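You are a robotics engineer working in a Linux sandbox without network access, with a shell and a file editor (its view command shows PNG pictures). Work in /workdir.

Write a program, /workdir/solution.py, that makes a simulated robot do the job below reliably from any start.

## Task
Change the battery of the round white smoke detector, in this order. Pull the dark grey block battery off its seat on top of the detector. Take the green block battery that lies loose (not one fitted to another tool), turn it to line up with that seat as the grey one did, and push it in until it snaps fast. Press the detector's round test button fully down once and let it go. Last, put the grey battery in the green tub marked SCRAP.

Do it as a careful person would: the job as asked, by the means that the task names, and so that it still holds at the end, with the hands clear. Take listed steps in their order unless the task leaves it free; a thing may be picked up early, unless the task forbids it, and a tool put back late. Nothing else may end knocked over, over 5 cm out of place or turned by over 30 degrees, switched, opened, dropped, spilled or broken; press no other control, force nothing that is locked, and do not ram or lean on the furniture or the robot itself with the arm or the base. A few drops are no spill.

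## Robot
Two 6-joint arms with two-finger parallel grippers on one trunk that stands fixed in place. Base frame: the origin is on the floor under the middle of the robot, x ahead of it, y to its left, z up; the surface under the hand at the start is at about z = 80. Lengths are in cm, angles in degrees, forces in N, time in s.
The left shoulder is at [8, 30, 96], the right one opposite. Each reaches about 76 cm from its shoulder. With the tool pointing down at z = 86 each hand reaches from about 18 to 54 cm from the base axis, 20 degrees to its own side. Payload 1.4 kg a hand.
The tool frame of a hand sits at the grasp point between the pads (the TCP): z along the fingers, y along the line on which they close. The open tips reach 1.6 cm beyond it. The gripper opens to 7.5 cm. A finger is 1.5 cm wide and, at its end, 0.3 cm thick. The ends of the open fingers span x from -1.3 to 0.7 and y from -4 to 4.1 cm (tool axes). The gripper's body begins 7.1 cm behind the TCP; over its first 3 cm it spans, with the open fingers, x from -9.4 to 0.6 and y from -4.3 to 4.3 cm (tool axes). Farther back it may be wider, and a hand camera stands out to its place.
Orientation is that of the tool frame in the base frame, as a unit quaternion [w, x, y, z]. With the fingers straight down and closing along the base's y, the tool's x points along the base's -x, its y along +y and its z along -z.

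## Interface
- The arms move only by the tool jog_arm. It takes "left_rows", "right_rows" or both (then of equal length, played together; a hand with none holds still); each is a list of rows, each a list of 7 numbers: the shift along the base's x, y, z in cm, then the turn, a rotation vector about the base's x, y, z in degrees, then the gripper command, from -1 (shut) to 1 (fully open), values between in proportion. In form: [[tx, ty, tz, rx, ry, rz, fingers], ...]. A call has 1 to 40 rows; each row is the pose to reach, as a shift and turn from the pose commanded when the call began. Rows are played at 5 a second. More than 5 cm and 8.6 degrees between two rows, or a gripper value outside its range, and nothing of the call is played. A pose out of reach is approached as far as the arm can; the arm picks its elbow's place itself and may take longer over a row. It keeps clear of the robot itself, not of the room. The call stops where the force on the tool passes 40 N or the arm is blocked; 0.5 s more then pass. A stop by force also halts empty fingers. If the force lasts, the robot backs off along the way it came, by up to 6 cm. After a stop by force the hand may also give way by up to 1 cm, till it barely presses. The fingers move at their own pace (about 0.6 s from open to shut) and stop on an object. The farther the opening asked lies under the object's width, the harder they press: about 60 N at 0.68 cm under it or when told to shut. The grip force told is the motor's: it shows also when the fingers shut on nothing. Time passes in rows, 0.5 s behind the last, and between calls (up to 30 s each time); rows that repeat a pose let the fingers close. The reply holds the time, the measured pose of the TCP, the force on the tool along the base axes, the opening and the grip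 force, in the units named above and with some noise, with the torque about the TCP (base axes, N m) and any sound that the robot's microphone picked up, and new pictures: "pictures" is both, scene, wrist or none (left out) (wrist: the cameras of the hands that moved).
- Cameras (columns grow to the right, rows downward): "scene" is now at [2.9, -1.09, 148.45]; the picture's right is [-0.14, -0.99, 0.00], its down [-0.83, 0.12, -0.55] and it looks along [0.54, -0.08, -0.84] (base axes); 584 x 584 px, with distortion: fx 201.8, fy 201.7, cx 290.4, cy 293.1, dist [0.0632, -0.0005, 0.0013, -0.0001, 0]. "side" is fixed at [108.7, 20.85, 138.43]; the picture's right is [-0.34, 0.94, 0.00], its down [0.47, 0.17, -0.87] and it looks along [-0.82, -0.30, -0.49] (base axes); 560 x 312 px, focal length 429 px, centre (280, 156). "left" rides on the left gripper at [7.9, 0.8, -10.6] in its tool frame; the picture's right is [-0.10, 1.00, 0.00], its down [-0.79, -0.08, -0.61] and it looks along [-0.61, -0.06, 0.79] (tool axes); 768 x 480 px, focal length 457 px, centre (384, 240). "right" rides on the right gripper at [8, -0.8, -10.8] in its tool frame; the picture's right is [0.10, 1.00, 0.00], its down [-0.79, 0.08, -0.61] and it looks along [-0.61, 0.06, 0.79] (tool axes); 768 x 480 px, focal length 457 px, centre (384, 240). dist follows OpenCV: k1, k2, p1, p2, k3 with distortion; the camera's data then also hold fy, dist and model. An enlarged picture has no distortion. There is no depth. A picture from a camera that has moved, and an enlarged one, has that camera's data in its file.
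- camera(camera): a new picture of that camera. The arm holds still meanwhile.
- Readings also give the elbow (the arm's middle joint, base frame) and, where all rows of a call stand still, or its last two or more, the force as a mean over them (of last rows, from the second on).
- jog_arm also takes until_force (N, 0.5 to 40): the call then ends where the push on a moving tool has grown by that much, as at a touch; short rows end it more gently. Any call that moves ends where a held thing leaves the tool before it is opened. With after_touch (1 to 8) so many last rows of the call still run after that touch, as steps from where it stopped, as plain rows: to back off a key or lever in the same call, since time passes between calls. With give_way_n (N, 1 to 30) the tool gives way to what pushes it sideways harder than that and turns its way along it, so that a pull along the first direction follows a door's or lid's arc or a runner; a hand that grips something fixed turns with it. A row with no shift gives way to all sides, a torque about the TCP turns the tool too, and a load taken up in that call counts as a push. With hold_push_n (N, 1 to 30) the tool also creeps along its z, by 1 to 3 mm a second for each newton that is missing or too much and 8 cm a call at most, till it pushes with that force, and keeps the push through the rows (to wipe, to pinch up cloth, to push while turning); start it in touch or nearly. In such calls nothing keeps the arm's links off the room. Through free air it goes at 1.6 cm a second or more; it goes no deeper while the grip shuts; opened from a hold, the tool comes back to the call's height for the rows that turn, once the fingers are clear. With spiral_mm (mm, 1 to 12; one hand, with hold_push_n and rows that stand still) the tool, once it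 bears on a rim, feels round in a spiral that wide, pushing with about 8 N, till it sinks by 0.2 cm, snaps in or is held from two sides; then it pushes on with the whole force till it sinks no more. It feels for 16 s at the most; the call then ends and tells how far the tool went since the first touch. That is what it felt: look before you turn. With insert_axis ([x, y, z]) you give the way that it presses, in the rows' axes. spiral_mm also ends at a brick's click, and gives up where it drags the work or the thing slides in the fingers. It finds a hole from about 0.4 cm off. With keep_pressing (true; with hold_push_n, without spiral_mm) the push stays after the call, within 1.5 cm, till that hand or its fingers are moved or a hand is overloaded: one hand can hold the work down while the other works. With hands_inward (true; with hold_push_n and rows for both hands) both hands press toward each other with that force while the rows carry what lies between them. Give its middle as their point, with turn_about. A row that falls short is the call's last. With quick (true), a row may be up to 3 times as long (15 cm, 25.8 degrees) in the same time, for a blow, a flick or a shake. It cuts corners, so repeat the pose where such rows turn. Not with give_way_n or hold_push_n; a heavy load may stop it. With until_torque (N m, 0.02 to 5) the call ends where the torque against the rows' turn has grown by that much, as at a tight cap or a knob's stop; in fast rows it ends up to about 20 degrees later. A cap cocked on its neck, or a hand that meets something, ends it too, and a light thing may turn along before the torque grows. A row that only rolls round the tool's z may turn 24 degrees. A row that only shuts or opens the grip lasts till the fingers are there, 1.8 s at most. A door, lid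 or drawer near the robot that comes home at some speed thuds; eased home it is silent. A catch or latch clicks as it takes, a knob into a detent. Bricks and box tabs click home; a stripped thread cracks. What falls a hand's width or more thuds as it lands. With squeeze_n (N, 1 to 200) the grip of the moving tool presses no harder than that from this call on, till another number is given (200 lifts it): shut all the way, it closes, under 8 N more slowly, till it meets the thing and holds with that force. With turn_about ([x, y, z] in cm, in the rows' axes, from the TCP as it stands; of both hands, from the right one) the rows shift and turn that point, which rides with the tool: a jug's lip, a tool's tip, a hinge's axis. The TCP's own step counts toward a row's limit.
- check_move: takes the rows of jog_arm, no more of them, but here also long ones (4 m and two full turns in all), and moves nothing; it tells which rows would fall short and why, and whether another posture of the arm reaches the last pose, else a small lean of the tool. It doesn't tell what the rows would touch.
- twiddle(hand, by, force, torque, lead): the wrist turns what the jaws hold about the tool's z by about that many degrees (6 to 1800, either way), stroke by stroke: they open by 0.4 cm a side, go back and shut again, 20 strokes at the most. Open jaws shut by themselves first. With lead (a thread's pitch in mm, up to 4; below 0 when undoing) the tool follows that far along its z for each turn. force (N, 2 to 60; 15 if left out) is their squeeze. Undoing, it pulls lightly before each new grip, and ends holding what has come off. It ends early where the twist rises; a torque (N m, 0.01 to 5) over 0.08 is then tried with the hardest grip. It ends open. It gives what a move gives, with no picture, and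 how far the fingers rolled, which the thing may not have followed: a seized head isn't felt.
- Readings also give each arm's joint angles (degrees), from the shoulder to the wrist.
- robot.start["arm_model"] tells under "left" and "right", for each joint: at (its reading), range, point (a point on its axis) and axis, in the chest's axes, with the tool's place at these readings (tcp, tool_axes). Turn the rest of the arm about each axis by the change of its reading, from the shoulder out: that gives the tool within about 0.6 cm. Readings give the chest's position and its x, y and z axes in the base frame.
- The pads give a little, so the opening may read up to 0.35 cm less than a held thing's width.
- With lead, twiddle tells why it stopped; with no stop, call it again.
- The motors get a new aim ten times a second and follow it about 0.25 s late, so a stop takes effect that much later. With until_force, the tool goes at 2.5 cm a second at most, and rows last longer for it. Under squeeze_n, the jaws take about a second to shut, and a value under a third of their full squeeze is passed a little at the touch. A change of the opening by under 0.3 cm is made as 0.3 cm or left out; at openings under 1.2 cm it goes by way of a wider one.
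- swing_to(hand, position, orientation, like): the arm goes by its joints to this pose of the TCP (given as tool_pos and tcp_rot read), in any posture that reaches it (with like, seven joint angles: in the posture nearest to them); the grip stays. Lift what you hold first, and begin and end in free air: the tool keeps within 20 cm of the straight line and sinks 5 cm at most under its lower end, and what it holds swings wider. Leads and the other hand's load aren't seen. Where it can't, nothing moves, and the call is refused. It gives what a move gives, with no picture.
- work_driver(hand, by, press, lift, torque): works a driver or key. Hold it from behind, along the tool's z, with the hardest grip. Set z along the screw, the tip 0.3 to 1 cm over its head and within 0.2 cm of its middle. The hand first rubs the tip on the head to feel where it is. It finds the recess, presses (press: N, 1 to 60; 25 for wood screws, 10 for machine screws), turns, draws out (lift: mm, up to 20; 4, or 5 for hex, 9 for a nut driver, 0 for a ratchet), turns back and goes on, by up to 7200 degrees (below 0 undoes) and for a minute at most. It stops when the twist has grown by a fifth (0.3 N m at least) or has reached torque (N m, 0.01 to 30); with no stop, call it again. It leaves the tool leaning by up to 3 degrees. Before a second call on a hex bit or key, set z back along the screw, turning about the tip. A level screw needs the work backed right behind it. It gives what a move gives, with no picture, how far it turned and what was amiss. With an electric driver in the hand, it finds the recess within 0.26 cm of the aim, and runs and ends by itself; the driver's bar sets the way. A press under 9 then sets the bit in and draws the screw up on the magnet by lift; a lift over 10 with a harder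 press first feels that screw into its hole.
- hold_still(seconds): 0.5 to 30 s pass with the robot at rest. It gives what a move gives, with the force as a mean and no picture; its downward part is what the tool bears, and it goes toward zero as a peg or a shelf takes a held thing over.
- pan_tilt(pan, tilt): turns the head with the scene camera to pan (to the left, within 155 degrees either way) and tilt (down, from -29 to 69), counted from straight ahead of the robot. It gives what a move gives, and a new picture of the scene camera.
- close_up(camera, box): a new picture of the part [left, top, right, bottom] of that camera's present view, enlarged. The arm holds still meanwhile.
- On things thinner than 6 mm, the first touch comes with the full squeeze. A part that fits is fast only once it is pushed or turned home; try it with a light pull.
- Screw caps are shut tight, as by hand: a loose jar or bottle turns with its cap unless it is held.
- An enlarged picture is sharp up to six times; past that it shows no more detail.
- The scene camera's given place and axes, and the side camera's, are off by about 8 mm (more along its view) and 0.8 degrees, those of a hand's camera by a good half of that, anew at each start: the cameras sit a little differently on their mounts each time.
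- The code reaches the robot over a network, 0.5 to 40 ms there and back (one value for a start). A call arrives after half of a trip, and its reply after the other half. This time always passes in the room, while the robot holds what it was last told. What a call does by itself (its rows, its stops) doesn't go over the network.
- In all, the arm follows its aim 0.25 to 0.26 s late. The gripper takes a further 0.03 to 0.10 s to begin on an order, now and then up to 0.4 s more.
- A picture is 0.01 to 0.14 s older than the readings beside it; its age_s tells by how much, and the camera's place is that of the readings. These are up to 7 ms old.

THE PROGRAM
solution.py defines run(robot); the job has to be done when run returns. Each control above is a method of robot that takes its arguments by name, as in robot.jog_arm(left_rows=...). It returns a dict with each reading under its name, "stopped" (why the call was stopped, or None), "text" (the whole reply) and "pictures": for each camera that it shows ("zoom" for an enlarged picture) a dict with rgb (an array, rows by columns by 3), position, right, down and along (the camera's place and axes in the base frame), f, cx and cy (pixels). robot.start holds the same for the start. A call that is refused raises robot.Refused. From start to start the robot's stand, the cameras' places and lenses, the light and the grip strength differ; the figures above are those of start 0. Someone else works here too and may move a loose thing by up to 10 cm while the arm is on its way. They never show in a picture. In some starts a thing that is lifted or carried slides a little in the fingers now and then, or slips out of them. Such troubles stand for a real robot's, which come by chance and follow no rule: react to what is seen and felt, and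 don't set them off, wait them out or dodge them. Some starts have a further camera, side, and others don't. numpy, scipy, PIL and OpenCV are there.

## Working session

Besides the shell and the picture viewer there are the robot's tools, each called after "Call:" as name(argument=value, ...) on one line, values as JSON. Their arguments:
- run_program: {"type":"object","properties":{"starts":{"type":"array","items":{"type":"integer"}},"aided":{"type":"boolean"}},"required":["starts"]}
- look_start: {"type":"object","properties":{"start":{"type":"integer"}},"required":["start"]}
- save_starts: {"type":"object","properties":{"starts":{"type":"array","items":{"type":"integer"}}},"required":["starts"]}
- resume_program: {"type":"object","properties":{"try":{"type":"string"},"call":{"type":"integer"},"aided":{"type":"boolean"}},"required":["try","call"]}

Start 0 reads:
clock: 0.0
left_tool_pos: [39.74, 30.0, 88.56]
left_tcp_rot: [0.001, 0.004, 1.0, 0.003]
left_contact_force: [-0.9, 0.1, -0.6]
left_moment: [0.01, 0.01, -0.02]
left_width: 7.5
left_finger_force: 0.1
left_joint angles: [0.2, 26.7, 0.0, 93.1, 60.1, 90.4, -0.3]
left_elbow: [19.9, 29.9, 119.6]
right_tool_pos: [39.85, -30.07, 88.48]
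right_tcp_rot: [0.003, -0.001, 1.0, 0.004]
right_contact_force: [-0.1, 0.0, 1.0]
right_moment: [0.03, -0.01, 0.04]
right_width: 7.5
right_finger_force: 0.0
right_joint angles: [-0.3, 26.7, 0.0, 93.2, 59.7, 89.6, -0.4]
right_elbow: [19.89, -30.1, 119.6]
chest position: [-0.01, -0.0, 96.0]
chest axes: [[1.0, 0.0, 0.0], [0.0, 1.0, 0.0], [0.0, 0.0, 1.0]]
head pan, tilt: [-8.2, 56.9]
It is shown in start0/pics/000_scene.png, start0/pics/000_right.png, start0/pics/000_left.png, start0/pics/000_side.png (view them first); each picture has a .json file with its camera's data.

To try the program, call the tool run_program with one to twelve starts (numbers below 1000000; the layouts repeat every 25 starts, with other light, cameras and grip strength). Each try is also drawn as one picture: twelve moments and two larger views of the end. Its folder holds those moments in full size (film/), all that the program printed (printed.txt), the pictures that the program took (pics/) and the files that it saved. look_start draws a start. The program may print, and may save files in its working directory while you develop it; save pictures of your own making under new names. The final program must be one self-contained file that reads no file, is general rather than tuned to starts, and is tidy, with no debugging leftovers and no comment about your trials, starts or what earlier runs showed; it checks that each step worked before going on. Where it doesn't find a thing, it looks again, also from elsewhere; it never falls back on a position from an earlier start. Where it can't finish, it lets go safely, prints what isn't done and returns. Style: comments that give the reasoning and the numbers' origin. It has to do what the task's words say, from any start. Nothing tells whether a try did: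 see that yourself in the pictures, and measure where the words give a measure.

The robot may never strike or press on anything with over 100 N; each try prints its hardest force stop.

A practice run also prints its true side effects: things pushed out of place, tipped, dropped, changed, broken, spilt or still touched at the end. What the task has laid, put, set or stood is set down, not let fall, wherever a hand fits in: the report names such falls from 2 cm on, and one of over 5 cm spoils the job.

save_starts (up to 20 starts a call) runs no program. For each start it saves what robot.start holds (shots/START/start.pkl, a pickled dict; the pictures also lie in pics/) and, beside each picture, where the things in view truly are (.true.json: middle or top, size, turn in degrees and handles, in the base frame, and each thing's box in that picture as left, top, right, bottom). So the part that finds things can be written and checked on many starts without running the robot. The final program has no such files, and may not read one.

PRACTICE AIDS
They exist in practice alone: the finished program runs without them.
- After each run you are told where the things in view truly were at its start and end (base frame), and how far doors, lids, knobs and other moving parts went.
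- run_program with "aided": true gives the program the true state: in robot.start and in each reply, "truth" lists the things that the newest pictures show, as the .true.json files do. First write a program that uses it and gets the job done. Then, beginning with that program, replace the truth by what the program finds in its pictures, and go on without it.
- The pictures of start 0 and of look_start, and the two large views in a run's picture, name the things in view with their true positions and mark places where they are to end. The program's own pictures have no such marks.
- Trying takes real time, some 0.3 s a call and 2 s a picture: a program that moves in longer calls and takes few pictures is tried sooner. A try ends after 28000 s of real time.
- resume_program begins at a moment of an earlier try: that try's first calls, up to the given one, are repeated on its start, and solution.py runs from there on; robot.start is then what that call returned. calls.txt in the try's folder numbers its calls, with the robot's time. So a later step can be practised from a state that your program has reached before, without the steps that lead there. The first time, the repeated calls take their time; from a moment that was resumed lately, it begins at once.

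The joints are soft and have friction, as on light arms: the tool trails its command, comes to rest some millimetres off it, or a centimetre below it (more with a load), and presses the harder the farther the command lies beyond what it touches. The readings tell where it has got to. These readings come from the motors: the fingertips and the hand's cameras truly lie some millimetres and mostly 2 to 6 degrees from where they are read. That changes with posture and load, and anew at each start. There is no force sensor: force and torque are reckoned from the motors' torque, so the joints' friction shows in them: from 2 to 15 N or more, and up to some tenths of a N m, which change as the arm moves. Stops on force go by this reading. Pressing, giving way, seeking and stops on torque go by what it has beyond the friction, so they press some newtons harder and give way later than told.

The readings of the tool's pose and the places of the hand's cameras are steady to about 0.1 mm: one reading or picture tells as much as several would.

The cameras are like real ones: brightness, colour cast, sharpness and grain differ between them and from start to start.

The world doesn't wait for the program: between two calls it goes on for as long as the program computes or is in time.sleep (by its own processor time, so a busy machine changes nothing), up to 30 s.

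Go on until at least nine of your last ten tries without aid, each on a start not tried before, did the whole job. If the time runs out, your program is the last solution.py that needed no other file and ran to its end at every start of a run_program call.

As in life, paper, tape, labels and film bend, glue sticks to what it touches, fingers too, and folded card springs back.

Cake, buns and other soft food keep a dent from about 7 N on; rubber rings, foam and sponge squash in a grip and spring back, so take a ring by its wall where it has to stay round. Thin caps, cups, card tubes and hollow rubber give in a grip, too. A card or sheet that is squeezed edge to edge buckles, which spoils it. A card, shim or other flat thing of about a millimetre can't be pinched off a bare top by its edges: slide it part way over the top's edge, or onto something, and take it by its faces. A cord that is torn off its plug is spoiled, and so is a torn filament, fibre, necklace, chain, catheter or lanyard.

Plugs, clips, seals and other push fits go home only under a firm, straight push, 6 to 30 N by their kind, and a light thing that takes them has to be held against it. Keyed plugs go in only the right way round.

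```bash
cd /workdir; ls -laR . | head -50; nproc; free -g; python3 -c "import sys, cv2, scipy, numpy; print(sys.version, cv2.__version__, scipy.__version__, numpy.__version__)"; pip list 2>/dev/null
```

```text
.:
total 16
drwxr-xr-x  4 agent agent 4096 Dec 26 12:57 .
drwxr-xr-x 22 root  root  4096 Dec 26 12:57 ..
drwxr-xr-x  2 agent agent 4096 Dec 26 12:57 pics
drwxr-xr-x  3 agent agent 4096 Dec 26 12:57 start0

./pics:
total 8
drwxr-xr-x 2 agent agent 4096 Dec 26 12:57 .
drwxr-xr-x 4 agent agent 4096 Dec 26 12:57 ..

./start0:
total 12
drwxr-xr-x 3 agent agent 4096 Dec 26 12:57 .
drwxr-xr-x 4 agent agent 4096 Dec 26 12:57 ..
drwxr-xr-x 2 agent agent 4096 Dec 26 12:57 pics

./start0/pics:
total 1608
drwxr-xr-x 2 agent agent   4096 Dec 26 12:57 .
drwxr-xr-x 3 agent agent   4096 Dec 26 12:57 ..
-rw-r--r-- 1 agent agent    195 Jan  1  1970 000_left.json
-rw-r--r-- 1 agent agent 405721 Jan  1  1970 000_left.png
-rw-r--r-- 1 agent agent    196 Jan  1  1970 000_right.json
-rw-r--r-- 1 agent agent 412267 Jan  1  1970 000_right.png
-rw-r--r-- 1 agent agent    271 Jan  1  1970 000_scene.json
-rw-r--r-- 1 agent agent 500313 Jan  1  1970 000_scene.png
-rw-r--r-- 1 agent agent    196 Jan  1  1970 000_side.json
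-rw-r--r-- 1 agent agent 293387 Jan  1  1970 000_side.png
2
               total        used        free      shared  buff/cache   available
Mem:               3           0           3           0           0           3
Swap:              0           0           0
3.13.15 (main, Aug  5 2026, 12:25:43) [GCC 15.3.0] 4.12.0 1.16.1 2.3.5
```

View /workdir/start0/pics/000_scene.png

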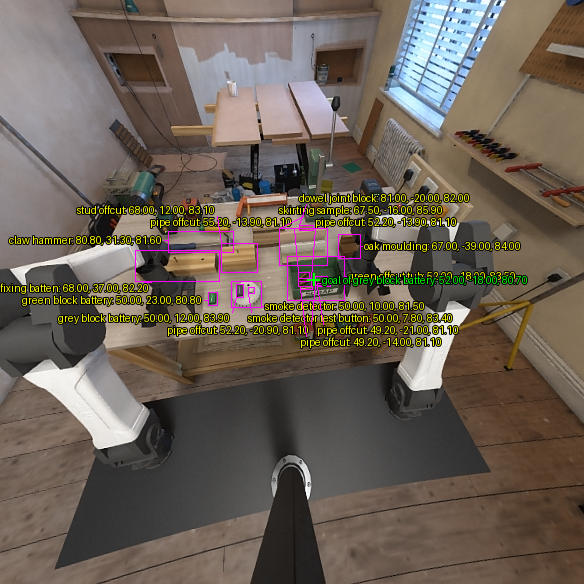

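View /workdir/start0/pics/000_right.png

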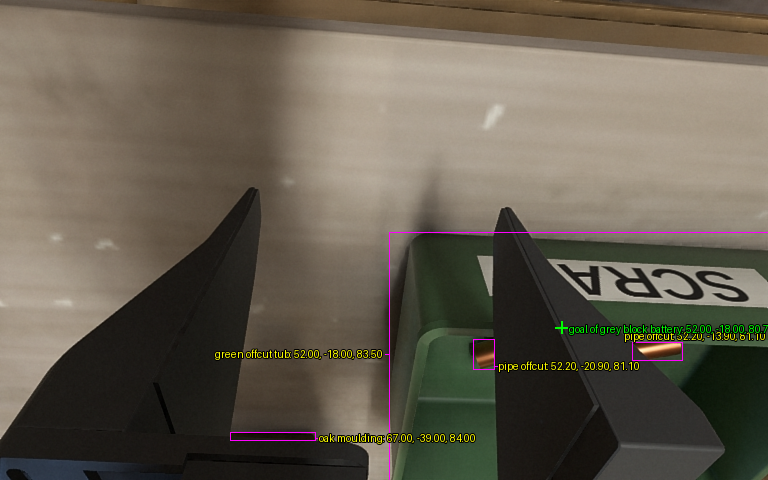

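View /workdir/start0/pics/000_left.png

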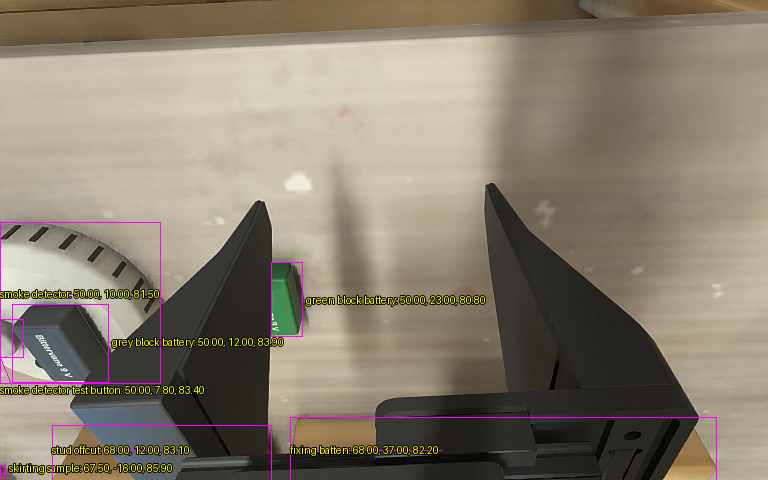

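View /workdir/start0/pics/000_side.png

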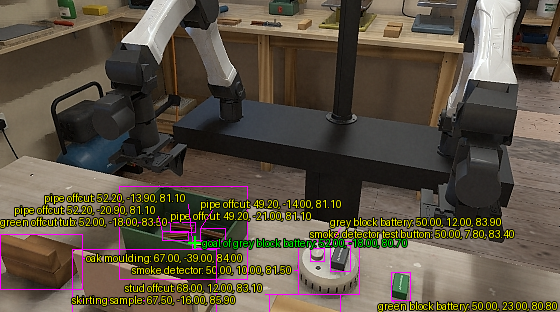

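Call:
save_starts(starts=[0,1,2,3,4,5,6,7,8,9,10,11,12,13,14,15,16,17,18,19])

```text
shots/0: start.pkl, pics/000_scene.true.json, pics/000_right.true.json, pics/000_left.true.json, pics/000_side.true.json
shots/1: start.pkl, pics/000_scene.true.json, pics/000_right.true.json, pics/000_left.true.json, pics/000_side.true.json
shots/2: start.pkl, pics/000_scene.true.json, pics/000_right.true.json, pics/000_left.true.json, pics/000_side.true.json
shots/3: start.pkl, pics/000_scene.true.json, pics/000_right.true.json, pics/000_left.true.json, pics/000_side.true.json
shots/4: start.pkl, pics/000_scene.true.json, pics/000_right.true.json, pics/000_left.true.json, pics/000_side.true.json
shots/5: start.pkl, pics/000_scene.true.json, pics/000_right.true.json, pics/000_left.true.json, pics/000_side.true.json
shots/6: start.pkl, pics/000_scene.true.json, pics/000_right.true.json, pics/000_left.true.json, pics/000_side.true.json
shots/7: start.pkl, pics/000_scene.true.json, pics/000_right.true.json, pics/000_left.true.json, pics/000_side.true.json
shots/8: start.pkl, pics/000_scene.true.json, pics/000_right.true.json, pics/000_left.true.json, pics/000_side.true.json
shots/9: start.pkl, pics/000_scene.true.json, pics/000_right.true.json, pics/000_left.true.json, pics/000_side.true.json
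shots/10: start.pkl, pics/000_scene.true.json, pics/000_right.true.json, pics/000_left.true.json, pics/000_side.true.json
shots/11: start.pkl, pics/000_scene.true.json, pics/000_right.true.json, pics/000_left.true.json, pics/000_side.true.json
shots/12: start.pkl, pics/000_scene.true.json, pics/000_right.true.json, pics/000_left.true.json, pics/000_side.true.json
shots/13: start.pkl, pics/000_scene.true.json, pics/000_right.true.json, pics/000_left.true.json, pics/000_side.true.json
shots/14: start.pkl, pics/000_scene.true.json, pics/000_right.true.json, pics/000_left.true.json, pics/000_side.true.json
shots/15: start.pkl, pics/000_scene.true.json, pics/000_right.true.json, pics/000_left.true.json, pics/000_side.true.json
shots/16: start.pkl, pics/000_scene.true.json, pics/000_right.true.json, pics/000_left.true.json, pics/000_side.true.json
shots/17: start.pkl, pics/000_scene.true.json, pics/000_right.true.json, pics/000_left.true.json, pics/000_side.true.json
shots/18: start.pkl, pics/000_scene.true.json, pics/000_right.true.json, pics/000_left.true.json, pics/000_side.true.json
shots/19: start.pkl, pics/000_scene.true.json, pics/000_right.true.json, pics/000_left.true.json, pics/000_side.true.json
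```

```bash
cd /workdir; cat start0/pics/*.json; ls -R shots | head -40
```

```text
{"position": [31.95, 30.68, 99.17], "right": [0.1087, 0.9941, 0.0062], "down": [0.785, -0.0897, 0.6129], "along": [0.6098, -0.0618, -0.7901], "f": 456.9, "cx": 384.0, "cy": 240.0, "age_s": 0.048}{"position": [31.75, -30.92, 99.17], "right": [-0.0965, 0.9953, 0.0056], "down": [0.7831, 0.0725, 0.6177], "along": [0.6144, 0.0639, -0.7863], "f": 456.9, "cx": 384.0, "cy": 240.0, "age_s": 0.034}{"position": [2.9, -1.09, 148.45], "right": [-0.143, -0.9897, 0.0], "down": [-0.8294, 0.1198, -0.5457], "along": [0.5401, -0.078, -0.838], "f": 201.8, "cx": 290.4, "cy": 293.1, "fy": 201.7, "dist": [0.0632, -0.0005, 0.0013, -0.0001, 0], "model": "radial", "age_s": 0.016}{"position": [108.7, 20.85, 138.43], "right": [-0.3403, 0.9403, 0.0], "down": [0.4651, 0.1683, -0.8691], "along": [-0.8172, -0.2958, -0.4946], "f": 428.6, "cx": 280.0, "cy": 156.0, "age_s": 0.018}shots:
0
1
10
11
12
13
14
15
16
17
18
19
2
3
4
5
6
7
8
9

shots/0:
pics
start.pkl

shots/0/pics:
000_left.json
000_left.png
000_left.true.json
000_right.json
000_right.png
000_right.true.json
000_scene.json
000_scene.png
000_scene.true.json
000_side.json
000_side.png
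000_side.true.json
```

Call:
save_starts(starts=[20,21,22,23,24,25,26,27,28,29,30,31,32,33,34,35,36,37,38,39])

```text
shots/20: start.pkl, pics/000_scene.true.json, pics/000_right.true.json, pics/000_left.true.json, pics/000_side.true.json
shots/21: start.pkl, pics/000_scene.true.json, pics/000_right.true.json, pics/000_left.true.json, pics/000_side.true.json
shots/22: start.pkl, pics/000_scene.true.json, pics/000_right.true.json, pics/000_left.true.json, pics/000_side.true.json
shots/23: start.pkl, pics/000_scene.true.json, pics/000_right.true.json, pics/000_left.true.json, pics/000_side.true.json
shots/24: start.pkl, pics/000_scene.true.json, pics/000_right.true.json, pics/000_left.true.json, pics/000_side.true.json
shots/25: start.pkl, pics/000_scene.true.json, pics/000_right.true.json, pics/000_left.true.json, pics/000_side.true.json
shots/26: start.pkl, pics/000_scene.true.json, pics/000_right.true.json, pics/000_left.true.json, pics/000_side.true.json
shots/27: start.pkl, pics/000_scene.true.json, pics/000_right.true.json, pics/000_left.true.json, pics/000_side.true.json
shots/28: start.pkl, pics/000_scene.true.json, pics/000_right.true.json, pics/000_left.true.json, pics/000_side.true.json
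shots/29: start.pkl, pics/000_scene.true.json, pics/000_right.true.json, pics/000_left.true.json, pics/000_side.true.json
shots/30: start.pkl, pics/000_scene.true.json, pics/000_right.true.json, pics/000_left.true.json, pics/000_side.true.json
shots/31: start.pkl, pics/000_scene.true.json, pics/000_right.true.json, pics/000_left.true.json, pics/000_side.true.json
shots/32: start.pkl, pics/000_scene.true.json, pics/000_right.true.json, pics/000_left.true.json, pics/000_side.true.json
shots/33: start.pkl, pics/000_scene.true.json, pics/000_right.true.json, pics/000_left.true.json, pics/000_side.true.json
shots/34: start.pkl, pics/000_scene.true.json, pics/000_right.true.json, pics/000_left.true.json, pics/000_side.true.json
shots/35: start.pkl, pics/000_scene.true.json, pics/000_right.true.json, pics/000_left.true.json, pics/000_side.true.json
shots/36: start.pkl, pics/000_scene.true.json, pics/000_right.true.json, pics/000_left.true.json, pics/000_side.true.json
shots/37: start.pkl, pics/000_scene.true.json, pics/000_right.true.json, pics/000_left.true.json, pics/000_side.true.json
shots/38: start.pkl, pics/000_scene.true.json, pics/000_right.true.json, pics/000_left.true.json, pics/000_side.true.json
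shots/39: start.pkl, pics/000_scene.true.json, pics/000_right.true.json, pics/000_left.true.json, pics/000_side.true.json
```

```bash
cd /workdir; cat shots/0/pics/000_scene.true.json; echo; python3 -c "
import pickle
d=pickle.load(open('shots/0/start.pkl','rb'))
for k,v in d.items():
    if k=='pictures':
        for kk,vv in v.items(): print(kk,{a:(b if a!='rgb' else b.shape) for a,b in vv.items()})
    else: print(k,repr(v))
"
```

```text
{"time_s": 0.0, "things": [{"name": "smoke detector", "centre": [50.0, 10.0, 81.5], "size": [11.0, 11.0, 3.0], "yaw": 0.0, "tilt": 0, "foot_top_z": [80.0, 83.0], "box": [231, 281, 261, 307]}, {"name": "smoke detector test button", "centre": [50.0, 7.8, 83.4], "handles": [[50.0, 7.8, 83.9]], "moves": "slides", "axis": [0.0, 0.0, -1.0], "now": -0.0, "shut_open": [0.0, 0.4], "box": [248, 287, 254, 293]}, {"name": "grey block battery", "centre": [50.0, 12.0, 83.9], "size": [4.6, 2.6, 1.7], "yaw": 0.0, "tilt": 0, "foot_top_z": [83.1, 84.8], "box": [236, 284, 243, 297]}, {"name": "green offcut tub", "centre": [52.0, -18.0, 83.5], "size": [20.0, 14.0, 7.0], "yaw": -90.0, "tilt": 0, "foot_top_z": [80.0, 87.0], "box": [287, 256, 344, 300]}, {"name": "green block battery", "centre": [50.0, 23.0, 80.8], "size": [4.6, 2.6, 1.7], "yaw": 0.0, "tilt": 0, "foot_top_z": [80.0, 81.7], "box": [208, 292, 217, 305]}, {"name": "pipe offcut", "centre": [49.2, -21.0, 81.1], "size": [5.0, 1.5, 1.5], "yaw": -81.0, "tilt": 15, "foot_top_z": [80.2, 82.0], "box": [317, 283, 330, 286]}, {"name": "pipe offcut", "centre": [52.2, -20.9, 81.1], "size": [5.0, 1.5, 1.5], "yaw": -63.0, "tilt": 15, "foot_top_z": [80.2, 82.0], "box": [315, 276, 327, 285]}, {"name": "pipe offcut", "centre": [49.2, -14.0, 81.1], "size": [5.0, 1.5, 1.5], "yaw": -90.0, "tilt": 15, "foot_top_z":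 [80.2, 82.0], "box": [300, 286, 312, 289]}, {"name": "pipe offcut", "centre": [52.2, -13.9, 81.1], "size": [5.0, 1.5, 1.5], "yaw": -72.0, "tilt": 15, "foot_top_z": [80.2, 82.0], "box": [298, 278, 311, 286]}, {"name": "pipe offcut", "centre": [55.2, -13.9, 81.1], "size": [5.0, 1.5, 1.5], "yaw": -54.0, "tilt": 15, "foot_top_z": [80.2, 82.0], "box": [298, 272, 309, 281]}, {"name": "oak moulding", "centre": [67.0, -39.0, 84.0], "size": [12.0, 7.0, 8.0], "yaw": -90.0, "tilt": 0, "foot_top_z": [80.0, 88.0], "box": [338, 234, 360, 258]}, {"name": "fixing batten", "centre": [68.0, 37.0, 82.2], "size": [30.0, 9.0, 4.4], "yaw": -90.0, "tilt": 0, "foot_top_z": [80.0, 84.4], "box": [135, 250, 219, 281]}, {"name": "skirting sample", "centre": [67.5, -16.0, 85.9], "size": [20.0, 8.0, 11.8], "yaw": -90.0, "tilt": 0, "foot_top_z": [80.0, 91.8], "box": [279, 228, 327, 265]}, {"name": "stud offcut", "centre": [68.0, 12.0, 83.1], "size": [14.0, 9.0, 6.3], "yaw": -90.0, "tilt": 0, "foot_top_z": [80.0, 86.3], "box": [221, 243, 257, 272]}, {"name": "claw hammer", "centre": [80.8, 31.3, 81.6], "size": [31.4, 13.6, 3.2], "yaw": -90.0, "tilt": 1, "foot_top_z": [79.8, 83.4], "box": [168, 231, 233, 252]}, {"name": "dowel joint block", "centre": [81.0, -20.0, 82.0], "size": [6.0, 6.0, 4.0], "yaw": -90.0, "tilt": 0, "foot_top_z": [80.0, 84.0], "box": [299, 225, 313, 230]}]}
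stopped None
text 'clock: 0.0\nleft_tool_pos: [39.74, 30.0, 88.56]\nleft_tcp_rot: [0.001, 0.004, 1.0, 0.003]\nleft_contact_force: [-0.9, 0.1, -0.6]\nleft_moment: [0.01, 0.01, -0.02]\nleft_width: 7.5\nleft_finger_force: 0.1\nleft_joint angles: [0.2, 26.7, 0.0, 93.1, 60.1, 90.4, -0.3]\nleft_elbow: [19.9, 29.9, 119.6]\nright_tool_pos: [39.85, -30.07, 88.48]\nright_tcp_rot: [0.003, -0.001, 1.0, 0.004]\nright_contact_force: [-0.1, 0.0, 1.0]\nright_moment: [0.03, -0.01, 0.04]\nright_width: 7.5\nright_finger_force: 0.0\nright_joint angles: [-0.3, 26.7, 0.0, 93.2, 59.7, 89.6, -0.4]\nright_elbow: [19.89, -30.1, 119.6]\nchest position: [-0.01, -0.0, 96.0]\nchest axes: [[1.0, 0.0, 0.0], [0.0, 1.0, 0.0], [0.0, 0.0, 1.0]]\nhead pan, tilt: [-8.2, 56.9]'
clock 0.0
left_tool_pos [39.74, 30.0, 88.56]
left_tcp_rot [0.001, 0.004, 1.0, 0.003]
left_contact_force [-0.9, 0.1, -0.6]
left_moment [0.01, 0.01, -0.02]
left_width 7.5
left_finger_force 0.1
left_joint angles [0.2, 26.7, 0.0, 93.1, 60.1, 90.4, -0.3]
left_elbow [19.9, 29.9, 119.6]
right_tool_pos [39.85, -30.07, 88.48]
right_tcp_rot [0.003, -0.001, 1.0, 0.004]
right_contact_force [-0.1, 0.0, 1.0]
right_moment [0.03, -0.01, 0.04]
right_width 7.5
right_finger_force 0.0
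right_joint angles [-0.3, 26.7, 0.0, 93.2, 59.7, 89.6, -0.4]
right_elbow [19.89, -30.1, 119.6]
chest position [-0.01, -0.0, 96.0]
chest axes [[1.0, 0.0, 0.0], [0.0, 1.0, 0.0], [0.0, 0.0, 1.0]]
head pan, tilt [-8.2, 56.9]
scene {'position': array([  2.9 ,  -1.09, 148.45]), 'right': array([-0.143 , -0.9897,  0.    ]), 'down': array([-0.8294,  0.1198, -0.5457]), 'along': array([ 0.5401, -0.078 , -0.838 ]), 'f': 201.8, 'cx': 290.4, 'cy': 293.1, 'fy': 201.7, 'dist': array([ 0.0632, -0.0005,  0.0013, -0.0001,  0.    ]), 'model': 'radial', 'age_s': 0.016, 'rgb': (584, 584, 3)}
right {'position': array([ 31.75, -30.92,  99.17]), 'right': array([-0.0965,  0.9953,  0.0056]), 'down': array([0.7831, 0.0725, 0.6177]), 'along': array([ 0.6144,  0.0639, -0.7863]), 'f': 456.9, 'cx': 384.0, 'cy': 240.0, 'age_s': 0.034, 'rgb': (480, 768, 3)}
left {'position': array([31.95, 30.68, 99.17]), 'right': array([0.1087, 0.9941, 0.0062]), 'down': array([ 0.785 , -0.0897,  0.6129]), 'along': array([ 0.6098, -0.0618, -0.7901]), 'f': 456.9, 'cx': 384.0, 'cy': 240.0, 'age_s': 0.048, 'rgb': (480, 768, 3)}
side {'position': array([108.7 ,  20.85, 138.43]), 'right': array([-0.3403,  0.9403,  0.    ]), 'down': array([ 0.4651,  0.1683, -0.8691]), 'along': array([-0.8172, -0.2958, -0.4946]), 'f': 428.6, 'cx': 280.0, 'cy': 156.0, 'age_s': 0.018, 'rgb': (312, 560, 3)}
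arm_model {'left': {'at': [0.24, 26.71, 0.0, 93.14, 60.08, 90.38, -0.29], 'range': [[-148.0, 173.0], [-88.0, 118.0], [0.0, 0.0], [2.0, 175.0], [-88.0, 88.0], [2.0, 178.0], [-118.0, 118.0]], 'point': [[6.0, 30.0, -4.09], [8.0, 29.99, 0.0], [8.0, 29.99, 0.0], [19.87, 29.94, 23.58], [44.1, 29.84, 16.59], [48.06, 29.82, 9.2], [44.12, 29.86, 5.66]], 'axis': [[0.0, 0.0, -1.0], [0.0042, 1.0, 0.0], [0.0, 0.0, 0.0], [0.0042, 1.0, 0.0], [0.0042, 1.0, 0.0], [1.0, -0.0042, 0.0012], [-0.0012, -0.0067, 1.0]], 'slides': [False, False, False, False, False, False, False], 'tcp': [39.73, 29.99, -7.44], 'tool_axes': [[-1.0, 0.0093, -0.0012], [0.0093, 0.9999, 0.0067], [0.0012, 0.0067, -1.0]]}, 'right': {'at': [-0.3, 26.73, 0.0, 93.22, 59.7, 89.61, -0.36], 'range': [[-148.0, 173.0], [-88.0, 118.0], [0.0, 0.0], [2.0, 175.0], [-88.0, 88.0], [2.0, 178.0], [-118.0, 118.0]], 'point': [[6.0, -30.0, -4.09], [8.0, -30.01, 0.0], [8.0, -30.01, 0.0], [19.87, -30.07, 23.58], [44.1, -30.2, 16.55], [48.09, -30.22, 9.17], [44.17, -30.17, 5.62]], 'axis': [[0.0, 0.0, 1.0], [0.0052, 1.0, 0.0], [0.0, 0.0, 0.0], [0.0052, 1.0, 0.0], [0.0052, 1.0, 0.0], [-1.0, 0.0052, -0.0062], [0.0062, 0.0068, -1.0]], 'slides': [False, False, False, False, False, False, False], 'tcp': [39.85, -30.09, -7.51], 'tool_axes': [[-1.0, -0.0011, -0.0062], [-0.0012, 1.0, 0.0068], [0.0062, 0.0068, -1.0]]}}
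```

```bash
cd /workdir; python3 -c "
import json,pickle
for s in range(40):
    t=json.load(open(f'shots/{s}/pics/000_scene.true.json'))['things']
    d=pickle.load(open(f'shots/{s}/start.pkl','rb'))
    o=[]
    for x in t:
        if any(k in x['name'] for k in ['smoke','batter','tub']):
            o.append(f\"{x['name'][:5]+x['name'][-4:]} {x['centre']} {x.get('yaw','')}\")
    print(s,' | '.join(o), d['head pan, tilt'], d['left_tool_pos'])
print()
for s in range(25):
    t=json.load(open(f'shots/{s}/pics/000_scene.true.json'))['things']
    print(s,[ (x['name'],x['centre'][:2],x.get('foot_top_z',[0,0])[1]) for x in t if not any(k in x['name'] for k in ['smoke','block batter','pipe offcut', 'offcut tub'])])
"
```

```text
0 smokector [50.0, 10.0, 81.5] 0.0 | smoketton [50.0, 7.8, 83.4]  | grey tery [50.0, 12.0, 83.9] 0.0 | green tub [52.0, -18.0, 83.5] -90.0 | greentery [50.0, 23.0, 80.8] 0.0 [-8.2, 56.9] [39.74, 30.0, 88.56]
1 smokector [50.0, 0.0, 81.5] 0.0 | smoketton [50.0, -2.2, 83.4]  | grey tery [50.0, 2.0, 83.9] 0.0 | green tub [52.0, -28.0, 83.5] -90.0 | greentery [50.0, 13.0, 80.8] 0.0 [-5.3, 49.1] [39.73, 30.06, 88.58]
2 smokector [45.0, 5.0, 81.5] 0.0 | smoketton [45.0, 2.8, 83.4]  | grey tery [45.0, 7.0, 83.9] 0.0 | green tub [47.0, -23.0, 83.5] -90.0 | greentery [45.0, 18.0, 80.8] 0.0 [-4.0, 53.6] [39.68, 29.96, 88.57]
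3 smokector [50.0, 5.0, 81.5] 0.0 | smoketton [50.0, 2.8, 83.4]  | grey tery [50.0, 7.0, 83.9] 0.0 | green tub [52.0, -23.0, 83.5] -90.0 | greentery [50.0, 18.0, 80.8] 0.0 [0.0, 52.7] [39.82, 30.12, 88.49]
4 smokector [50.0, 10.0, 81.5] 0.0 | smoketton [50.0, 7.8, 83.4]  | grey tery [50.0, 12.0, 83.9] 0.0 | green tub [52.0, -18.0, 83.5] -90.0 | greentery [50.0, 23.0, 80.8] 0.0 [-7.7, 53.3] [39.84, 29.94, 89.3]
5 smokector [50.0, 0.0, 81.5] 0.0 | smoketton [50.0, -2.2, 83.4]  | grey tery [50.0, 2.0, 83.9] 0.0 | green tub [52.0, -28.0, 83.5] -90.0 | greentery [50.0, 13.0, 80.8] 0.0 [-10.4, 47.3] [39.78, 30.3, 88.48]
6 smokector [45.0, 5.0, 81.5] 0.0 | smoketton [45.0, 2.8, 83.4]  | grey tery [45.0, 7.0, 83.9] 0.0 | green tub [47.0, -23.0, 83.5] -90.0 | greentery [45.0, 18.0, 80.8] 0.0 [-7.6, 55.1] [39.71, 29.85, 88.49]
7 smokector [50.0, 5.0, 81.5] 0.0 | smoketton [50.0, 2.8, 83.4]  | grey tery [50.0, 7.0, 83.9] 0.0 | green tub [52.0, -23.0, 83.5] -90.0 | greentery [50.0, 18.0, 80.8] 0.0 [-0.9, 54.0] [39.88, 29.95, 88.71]
8 smokector [50.0, 10.0, 81.5] 0.0 | smoketton [50.0, 7.8, 83.4]  | grey tery [50.0, 12.0, 83.9] 0.0 | green tub [52.0, -18.0, 83.5] -90.0 | greentery [50.0, 23.0, 80.8] 0.0 [-7.2, 55.5] [39.26, 30.03, 88.81]
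9 smokector [50.0, 0.0, 81.5] 0.0 | smoketton [50.0, -2.2, 83.4]  | grey tery [50.0, 2.0, 83.9] 0.0 | green tub [52.0, -28.0, 83.5] -90.0 | greentery [50.0, 13.0, 80.8] 0.0 [-9.0, 43.7] [39.43, 29.77, 89.14]
10 smokector [45.0, 5.0, 81.5] 0.0 | smoketton [45.0, 2.8, 83.4]  | grey tery [45.0, 7.0, 83.9] 0.0 | green tub [47.0, -23.0, 83.5] -90.0 | greentery [45.0, 18.0, 80.8] 0.0 [-12.3, 53.1] [39.77, 29.74, 88.48]
11 smokector [50.0, 5.0, 81.5] 0.0 | smoketton [50.0, 2.8, 83.4]  | grey tery [50.0, 7.0, 83.9] 0.0 | green tub [52.0, -23.0, 83.5] -90.0 | greentery [50.0, 18.0, 80.8] 0.0 [-15.8, 57.5] [39.8, 30.3, 88.56]
12 smokector [50.0, 10.0, 81.5] 0.0 | smoketton [50.0, 7.8, 83.4]  | grey tery [50.0, 12.0, 83.9] 0.0 | green tub [52.0, -18.0, 83.5] -90.0 | greentery [50.0, 23.0, 80.8] 0.0 [-13.8, 57.7] [39.41, 30.28, 89.14]
13 smokector [50.0, 0.0, 81.5] 0.0 | smoketton [50.0, -2.2, 83.4]  | grey tery [50.0, 2.0, 83.9] 0.0 | green tub [52.0, -28.0, 83.5] -90.0 | greentery [50.0, 13.0, 80.8] 0.0 [-3.4, 61.7] [39.74, 29.93, 88.5]
14 smokector [45.0, 5.0, 81.5] 0.0 | smoketton [45.0, 2.8, 83.4]  | grey tery [45.0, 7.0, 83.9] 0.0 | green tub [47.0, -23.0, 83.5] -90.0 | greentery [45.0, 18.0, 80.8] 0.0 [-18.4, 61.5] [40.0, 30.17, 89.5]
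15 smokector [50.0, 5.0, 81.5] 0.0 | smoketton [50.0, 2.8, 83.4]  | grey tery [50.0, 7.0, 83.9] 0.0 | green tub [52.0, -23.0, 83.5] -90.0 | greentery [50.0, 18.0, 80.8] 0.0 [-6.3, 58.0] [39.68, 30.27, 88.56]
16 smokector [50.0, 10.0, 81.5] 0.0 | smoketton [50.0, 7.8, 83.4]  | grey tery [50.0, 12.0, 83.9] 0.0 | green tub [52.0, -18.0, 83.5] -90.0 | greentery [50.0, 23.0, 80.8] 0.0 [-4.0, 49.0] [39.85, 29.92, 88.65]
17 smokector [50.0, 0.0, 81.5] 0.0 | smoketton [50.0, -2.2, 83.4]  | grey tery [50.0, 2.0, 83.9] 0.0 | green tub [52.0, -28.0, 83.5] -90.0 | greentery [50.0, 13.0, 80.8] 0.0 [-6.2, 51.6] [39.7, 30.27, 88.55]
18 smokector [45.0, 5.0, 81.5] 0.0 | smoketton [45.0, 2.8, 83.4]  | grey tery [45.0, 7.0, 83.9] 0.0 | green tub [47.0, -23.0, 83.5] -90.0 | greentery [45.0, 18.0, 80.8] 0.0 [-13.1, 61.2] [39.87, 30.3, 88.57]
19 smokector [50.0, 5.0, 81.5] 0.0 | smoketton [50.0, 2.8, 83.4]  | grey tery [50.0, 7.0, 83.9] 0.0 | green tub [52.0, -23.0, 83.5] -90.0 | greentery [50.0, 18.0, 80.8] 0.0 [-14.0, 55.9] [39.93, 30.21, 88.52]
20 smokector [50.0, 10.0, 81.5] 0.0 | smoketton [50.0, 7.8, 83.4]  | grey tery [50.0, 12.0, 83.9] 0.0 | green tub [52.0, -18.0, 83.5] -90.0 | greentery [50.0, 23.0, 80.8] 0.0 [-4.6, 57.0] [39.8, 30.25, 88.47]
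21 smokector [50.0, 0.0, 81.5] 0.0 | smoketton [50.0, -2.2, 83.4]  | grey tery [50.0, 2.0, 83.9] 0.0 | green tub [52.0, -28.0, 83.5] -90.0 | greentery [50.0, 13.0, 80.8] 0.0 [-19.2, 48.3] [39.65, 29.8, 88.5]
22 smokector [45.0, 5.0, 81.5] 0.0 | smoketton [45.0, 2.8, 83.4]  | grey tery [45.0, 7.0, 83.9] 0.0 | green tub [47.0, -23.0, 83.5] -90.0 | greentery [45.0, 18.0, 80.8] 0.0 [-8.6, 59.4] [39.68, 30.23, 88.51]
23 smokector [50.0, 5.0, 81.5] 0.0 | smoketton [50.0, 2.8, 83.4]  | grey tery [50.0, 7.0, 83.9] 0.0 | green tub [52.0, -23.0, 83.5] -90.0 | greentery [50.0, 18.0, 80.8] 0.0 [-11.3, 45.9] [39.48, 30.06, 88.88]
24 smokector [50.0, 0.0, 81.5] 0.0 | smoketton [50.0, -2.2, 83.4]  | grey tery [50.0, 2.0, 83.9] 0.0 | green tub [52.0, -28.0, 83.5] -90.0 | greentery [50.0, 13.0, 80.8] 0.0 [-23.3, 47.2] [39.77, 29.69, 88.47]
25 smokector [50.0, 10.0, 81.5] 0.0 | smoketton [50.0, 7.8, 83.4]  | grey tery [50.0, 12.0, 83.9] 0.0 | green tub [52.0, -18.0, 83.5] -90.0 | greentery [50.0, 23.0, 80.8] 0.0 [-4.9, 54.0] [39.73, 30.02, 88.52]
26 smokector [50.0, 0.0, 81.5] 0.0 | smoketton [50.0, -2.2, 83.4]  | grey tery [50.0, 2.0, 83.9] 0.0 | green tub [52.0, -28.0, 83.5] -90.0 | greentery [50.0, 13.0, 80.8] 0.0 [-17.7, 54.1] [39.7, 30.28, 88.54]
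27 smokector [45.0, 5.0, 81.5] 0.0 | smoketton [45.0, 2.8, 83.4]  | grey tery [45.0, 7.0, 83.9] 0.0 | green tub [47.0, -23.0, 83.5] -90.0 | greentery [45.0, 18.0, 80.8] 0.0 [0.4, 61.9] [39.7, 30.04, 88.49]
28 smokector [50.0, 5.0, 81.5] 0.0 | smoketton [50.0, 2.8, 83.4]  | grey tery [50.0, 7.0, 83.9] 0.0 | green tub [52.0, -23.0, 83.5] -90.0 | greentery [50.0, 18.0, 80.8] 0.0 [-1.6, 42.0] [39.81, 30.04, 88.55]
29 smokector [50.0, 10.0, 81.5] 0.0 | smoketton [50.0, 7.8, 83.4]  | grey tery [50.0, 12.0, 83.9] 0.0 | green tub [52.0, -18.0, 83.5] -90.0 | greentery [50.0, 23.0, 80.8] 0.0 [-0.4, 57.9] [39.85, 30.28, 89.15]
30 smokector [50.0, 0.0, 81.5] 0.0 | smoketton [50.0, -2.2, 83.4]  | grey tery [50.0, 2.0, 83.9] 0.0 | green tub [52.0, -28.0, 83.5] -90.0 | greentery [50.0, 13.0, 80.8] 0.0 [-4.6, 62.7] [39.78, 29.98, 88.5]
31 smokector [45.0, 5.0, 81.5] 0.0 | smoketton [45.0, 2.8, 83.4]  | grey tery [45.0, 7.0, 83.9] 0.0 | green tub [47.0, -23.0, 83.5] -90.0 | greentery [45.0, 18.0, 80.8] 0.0 [-13.0, 56.3] [39.7, 30.06, 88.51]
32 smokector [50.0, 5.0, 81.5] 0.0 | smoketton [50.0, 2.8, 83.4]  | grey tery [50.0, 7.0, 83.9] 0.0 | green tub [52.0, -23.0, 83.5] -90.0 | greentery [50.0, 18.0, 80.8] 0.0 [-7.3, 51.7] [39.9, 29.99, 88.54]
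33 smokector [50.0, 10.0, 81.5] 0.0 | smoketton [50.0, 7.8, 83.4]  | grey tery [50.0, 12.0, 83.9] 0.0 | green tub [52.0, -18.0, 83.5] -90.0 | greentery [50.0, 23.0, 80.8] 0.0 [-3.5, 59.7] [39.38, 30.16, 88.96]
34 smokector [50.0, 0.0, 81.5] 0.0 | smoketton [50.0, -2.2, 83.4]  | grey tery [50.0, 2.0, 83.9] 0.0 | green tub [52.0, -28.0, 83.5] -90.0 | greentery [50.0, 13.0, 80.8] 0.0 [-3.9, 54.6] [39.32, 30.33, 88.95]
35 smokector [45.0, 5.0, 81.5] 0.0 | smoketton [45.0, 2.8, 83.4]  | grey tery [45.0, 7.0, 83.9] 0.0 | green tub [47.0, -23.0, 83.5] -90.0 | greentery [45.0, 18.0, 80.8] 0.0 [-2.4, 54.4] [39.71, 30.05, 88.52]
36 smokector [50.0, 5.0, 81.5] 0.0 | smoketton [50.0, 2.8, 83.4]  | grey tery [50.0, 7.0, 83.9] 0.0 | green tub [52.0, -23.0, 83.5] -90.0 | greentery [50.0, 18.0, 80.8] 0.0 [-5.4, 60.3] [39.82, 30.28, 88.6]
37 smokector [50.0, 10.0, 81.5] 0.0 | smoketton [50.0, 7.8, 83.4]  | grey tery [50.0, 12.0, 83.9] 0.0 | green tub [52.0, -18.0, 83.5] -90.0 | greentery [50.0, 23.0, 80.8] 0.0 [-7.6, 42.1] [39.34, 30.04, 88.98]
38 smokector [50.0, 0.0, 81.5] 0.0 | smoketton [50.0, -2.2, 83.4]  | grey tery [50.0, 2.0, 83.9] 0.0 | green tub [52.0, -28.0, 83.5] -90.0 | greentery [50.0, 13.0, 80.8] 0.0 [-8.3, 57.2] [39.74, 29.93, 88.53]
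39 smokector [45.0, 5.0, 81.5] 0.0 | smoketton [45.0, 2.8, 83.4]  | grey tery [45.0, 7.0, 83.9] 0.0 | green tub [47.0, -23.0, 83.5] -90.0 | greentery [45.0, 18.0, 80.8] 0.0 [-11.8, 55.5] [39.85, 30.12, 88.88]

0 [('oak moulding', [67.0, -39.0], 88.0), ('fixing batten', [68.0, 37.0], 84.4), ('skirting sample', [67.5, -16.0], 91.8), ('stud offcut', [68.0, 12.0], 86.3), ('claw hammer', [80.8, 31.3], 83.4), ('dowel joint block', [81.0, -20.0], 84.0)]
1 [('fixing batten', [68.0, 27.0], 84.4), ('skirting sample', [67.5, -26.0], 91.8), ('oak moulding', [67.0, -49.0], 88.0), ('stud offcut', [68.0, 2.0], 86.3), ('dowel joint block', [81.0, -30.0], 84.0), ('claw hammer', [80.8, 21.3], 83.4)]
2 [('fixing batten', [63.0, 32.0], 84.4), ('sunk screw head', [63.0, 22.0], 0), ('stud offcut', [63.0, 7.0], 86.3), ('skirting sample', [62.5, -21.0], 91.8), ('oak moulding', [62.0, -44.0], 88.0), ('claw hammer', [75.8, 26.3], 83.4)]
3 [('fixing batten', [68.0, 32.0], 84.4), ('skirting sample', [67.5, -21.0], 91.8), ('oak moulding', [67.0, -44.0], 88.0), ('stud offcut', [68.0, 7.0], 86.3), ('claw hammer', [80.8, 26.3], 83.4), ('fluted dowel', [81.0, -25.0], 0)]
4 [('oak moulding', [67.0, -39.0], 88.0), ('fixing batten', [68.0, 37.0], 84.4), ('skirting sample', [67.5, -16.0], 91.8), ('stud offcut', [68.0, 12.0], 86.3), ('claw hammer', [80.8, 31.3], 83.4), ('glue gun trigger', [74.1, -55.4], 0)]
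5 [('fixing batten', [68.0, 27.0], 84.4), ('skirting sample', [67.5, -26.0], 91.8), ('oak moulding', [67.0, -49.0], 88.0), ('stud offcut', [68.0, 2.0], 86.3), ('fluted dowel', [81.0, -30.0], 0), ('claw hammer', [80.8, 21.3], 83.4)]
6 [('fixing batten', [63.0, 32.0], 84.4), ('sunk screw head', [63.0, 22.0], 0), ('stud offcut', [63.0, 7.0], 86.3), ('skirting sample', [62.5, -21.0], 91.8), ('oak moulding', [62.0, -44.0], 88.0), ('claw hammer', [75.8, 26.3], 83.4)]
7 [('fixing batten', [68.0, 32.0], 84.4), ('skirting sample', [67.5, -21.0], 91.8), ('oak moulding', [67.0, -44.0], 88.0), ('stud offcut', [68.0, 7.0], 86.3), ('claw hammer', [80.8, 26.3], 83.4), ('dowel joint block', [81.0, -25.0], 84.0)]
8 [('oak moulding', [67.0, -39.0], 88.0), ('fixing batten', [68.0, 37.0], 84.4), ('skirting sample', [67.5, -16.0], 91.8), ('stud offcut', [68.0, 12.0], 86.3), ('claw hammer', [80.8, 31.3], 83.4), ('dowel joint block', [81.0, -20.0], 84.0)]
9 [('fixing batten', [68.0, 27.0], 84.4), ('skirting sample', [67.5, -26.0], 91.8), ('oak moulding', [67.0, -49.0], 88.0), ('stud offcut', [68.0, 2.0], 86.3), ('fluted dowel', [81.0, -30.0], 0), ('dowel joint block', [81.0, -30.0], 84.0)]
10 [('fixing batten', [63.0, 32.0], 84.4), ('stud offcut', [63.0, 7.0], 86.3), ('skirting sample', [62.5, -21.0], 91.8), ('oak moulding', [62.0, -44.0], 88.0), ('claw hammer', [75.8, 26.3], 83.4), ('drill driver chuck', [78.7, 41.0], 0)]
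11 [('fixing batten', [68.0, 32.0], 84.4), ('skirting sample', [67.5, -21.0], 91.8), ('oak moulding', [67.0, -44.0], 88.0), ('stud offcut', [68.0, 7.0], 86.3), ('claw hammer', [80.8, 26.3], 83.4), ('fluted dowel', [81.0, -25.0], 0)]
12 [('oak moulding', [67.0, -39.0], 88.0), ('fixing batten', [68.0, 37.0], 84.4), ('skirting sample', [67.5, -16.0], 91.8), ('stud offcut', [68.0, 12.0], 86.3), ('claw hammer', [80.8, 31.3], 83.4), ('fluted dowel', [81.0, -20.0], 0)]
13 [('fixing batten', [68.0, 27.0], 84.4), ('skirting sample', [67.5, -26.0], 91.8), ('oak moulding', [67.0, -49.0], 88.0), ('proud nail', [68.0, 2.0], 0), ('stud offcut', [68.0, 2.0], 86.3), ('claw hammer', [80.8, 21.3], 83.4)]
14 [('fixing batten', [63.0, 32.0], 84.4), ('sunk screw head', [63.0, 22.0], 0), ('proud nail', [63.0, 7.0], 0), ('stud offcut', [63.0, 7.0], 86.3), ('skirting sample', [62.5, -21.0], 91.8), ('oak moulding', [62.0, -44.0], 88.0)]
15 [('fixing batten', [68.0, 32.0], 84.4), ('skirting sample', [67.5, -21.0], 91.8), ('oak moulding', [67.0, -44.0], 88.0), ('proud nail', [68.0, 7.0], 0), ('stud offcut', [68.0, 7.0], 86.3), ('claw hammer', [80.8, 26.3], 83.4)]
16 [('middle screw head', [68.0, 37.0], 0), ('fixing batten', [68.0, 37.0], 84.4), ('oak moulding', [67.0, -39.0], 88.0), ('skirting sample', [67.5, -16.0], 91.8), ('proud nail', [68.0, 12.0], 0), ('stud offcut', [68.0, 12.0], 86.3)]
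17 [('fixing batten', [68.0, 27.0], 84.4), ('skirting sample', [67.5, -26.0], 91.8), ('oak moulding', [67.0, -49.0], 88.0), ('stud offcut', [68.0, 2.0], 86.3), ('fluted dowel', [81.0, -30.0], 0), ('dowel joint block', [81.0, -30.0], 84.0)]
18 [('fixing batten', [63.0, 32.0], 84.4), ('stud offcut', [63.0, 7.0], 86.3), ('skirting sample', [62.5, -21.0], 91.8), ('oak moulding', [62.0, -44.0], 88.0), ('claw hammer', [75.8, 26.3], 83.4), ('drill driver chuck', [78.7, 41.0], 0)]
19 [('fixing batten', [68.0, 32.0], 84.4), ('skirting sample', [67.5, -21.0], 91.8), ('oak moulding', [67.0, -44.0], 88.0), ('stud offcut', [68.0, 7.0], 86.3), ('claw hammer', [80.8, 26.3], 83.4), ('dowel joint block', [81.0, -25.0], 84.0)]
20 [('middle screw head', [68.0, 37.0], 0), ('fixing batten', [68.0, 37.0], 84.4), ('oak moulding', [67.0, -39.0], 88.0), ('left screw head', [68.0, 47.0], 0), ('skirting sample', [67.5, -16.0], 91.8), ('proud nail', [68.0, 12.0], 0)]
21 [('fixing batten', [68.0, 27.0], 84.4), ('skirting sample', [67.5, -26.0], 91.8), ('oak moulding', [67.0, -49.0], 88.0), ('stud offcut', [68.0, 2.0], 86.3), ('fluted dowel', [81.0, -30.0], 0), ('claw hammer', [80.8, 21.3], 83.4)]
22 [('fixing batten', [63.0, 32.0], 84.4), ('sunk screw head', [63.0, 22.0], 0), ('stud offcut', [63.0, 7.0], 86.3), ('skirting sample', [62.5, -21.0], 91.8), ('oak moulding', [62.0, -44.0], 88.0), ('claw hammer', [75.8, 26.3], 83.4)]
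23 [('fixing batten', [68.0, 32.0], 84.4), ('skirting sample', [67.5, -21.0], 91.8), ('oak moulding', [67.0, -44.0], 88.0), ('stud offcut', [68.0, 7.0], 86.3), ('claw hammer', [80.8, 26.3], 83.4), ('fluted dowel', [81.0, -25.0], 0)]
24 [('fixing batten', [68.0, 27.0], 84.4), ('skirting sample', [67.5, -26.0], 91.8), ('oak moulding', [67.0, -49.0], 88.0), ('stud offcut', [68.0, 2.0], 86.3), ('fluted dowel', [81.0, -30.0], 0), ('claw hammer', [80.8, 21.3], 83.4)]
```

```bash
cd /workdir; mkdir -p view; python3 -c "
import pickle,cv2,numpy as np
for k in range(3):
    ims=[]
    for s in range(k*9,k*9+9):
        d=pickle.load(open(f'shots/{s}/start.pkl','rb'))
        im=d['pictures']['scene']['rgb']
        c=cv2.resize(im[190:370,140:440],None,fx=2,fy=2,interpolation=cv2.INTER_CUBIC)
        cv2.putText(c,str(s),(5,20),0,0.7,(255,255,0),2)
        ims.append(c)
    M=np.vstack([np.hstack(ims[i*3:i*3+3]) for i in range(3)])
    cv2.imwrite(f'view/m{k}.png',M[:,:,::-1])
"
```

```text
(no output)
```

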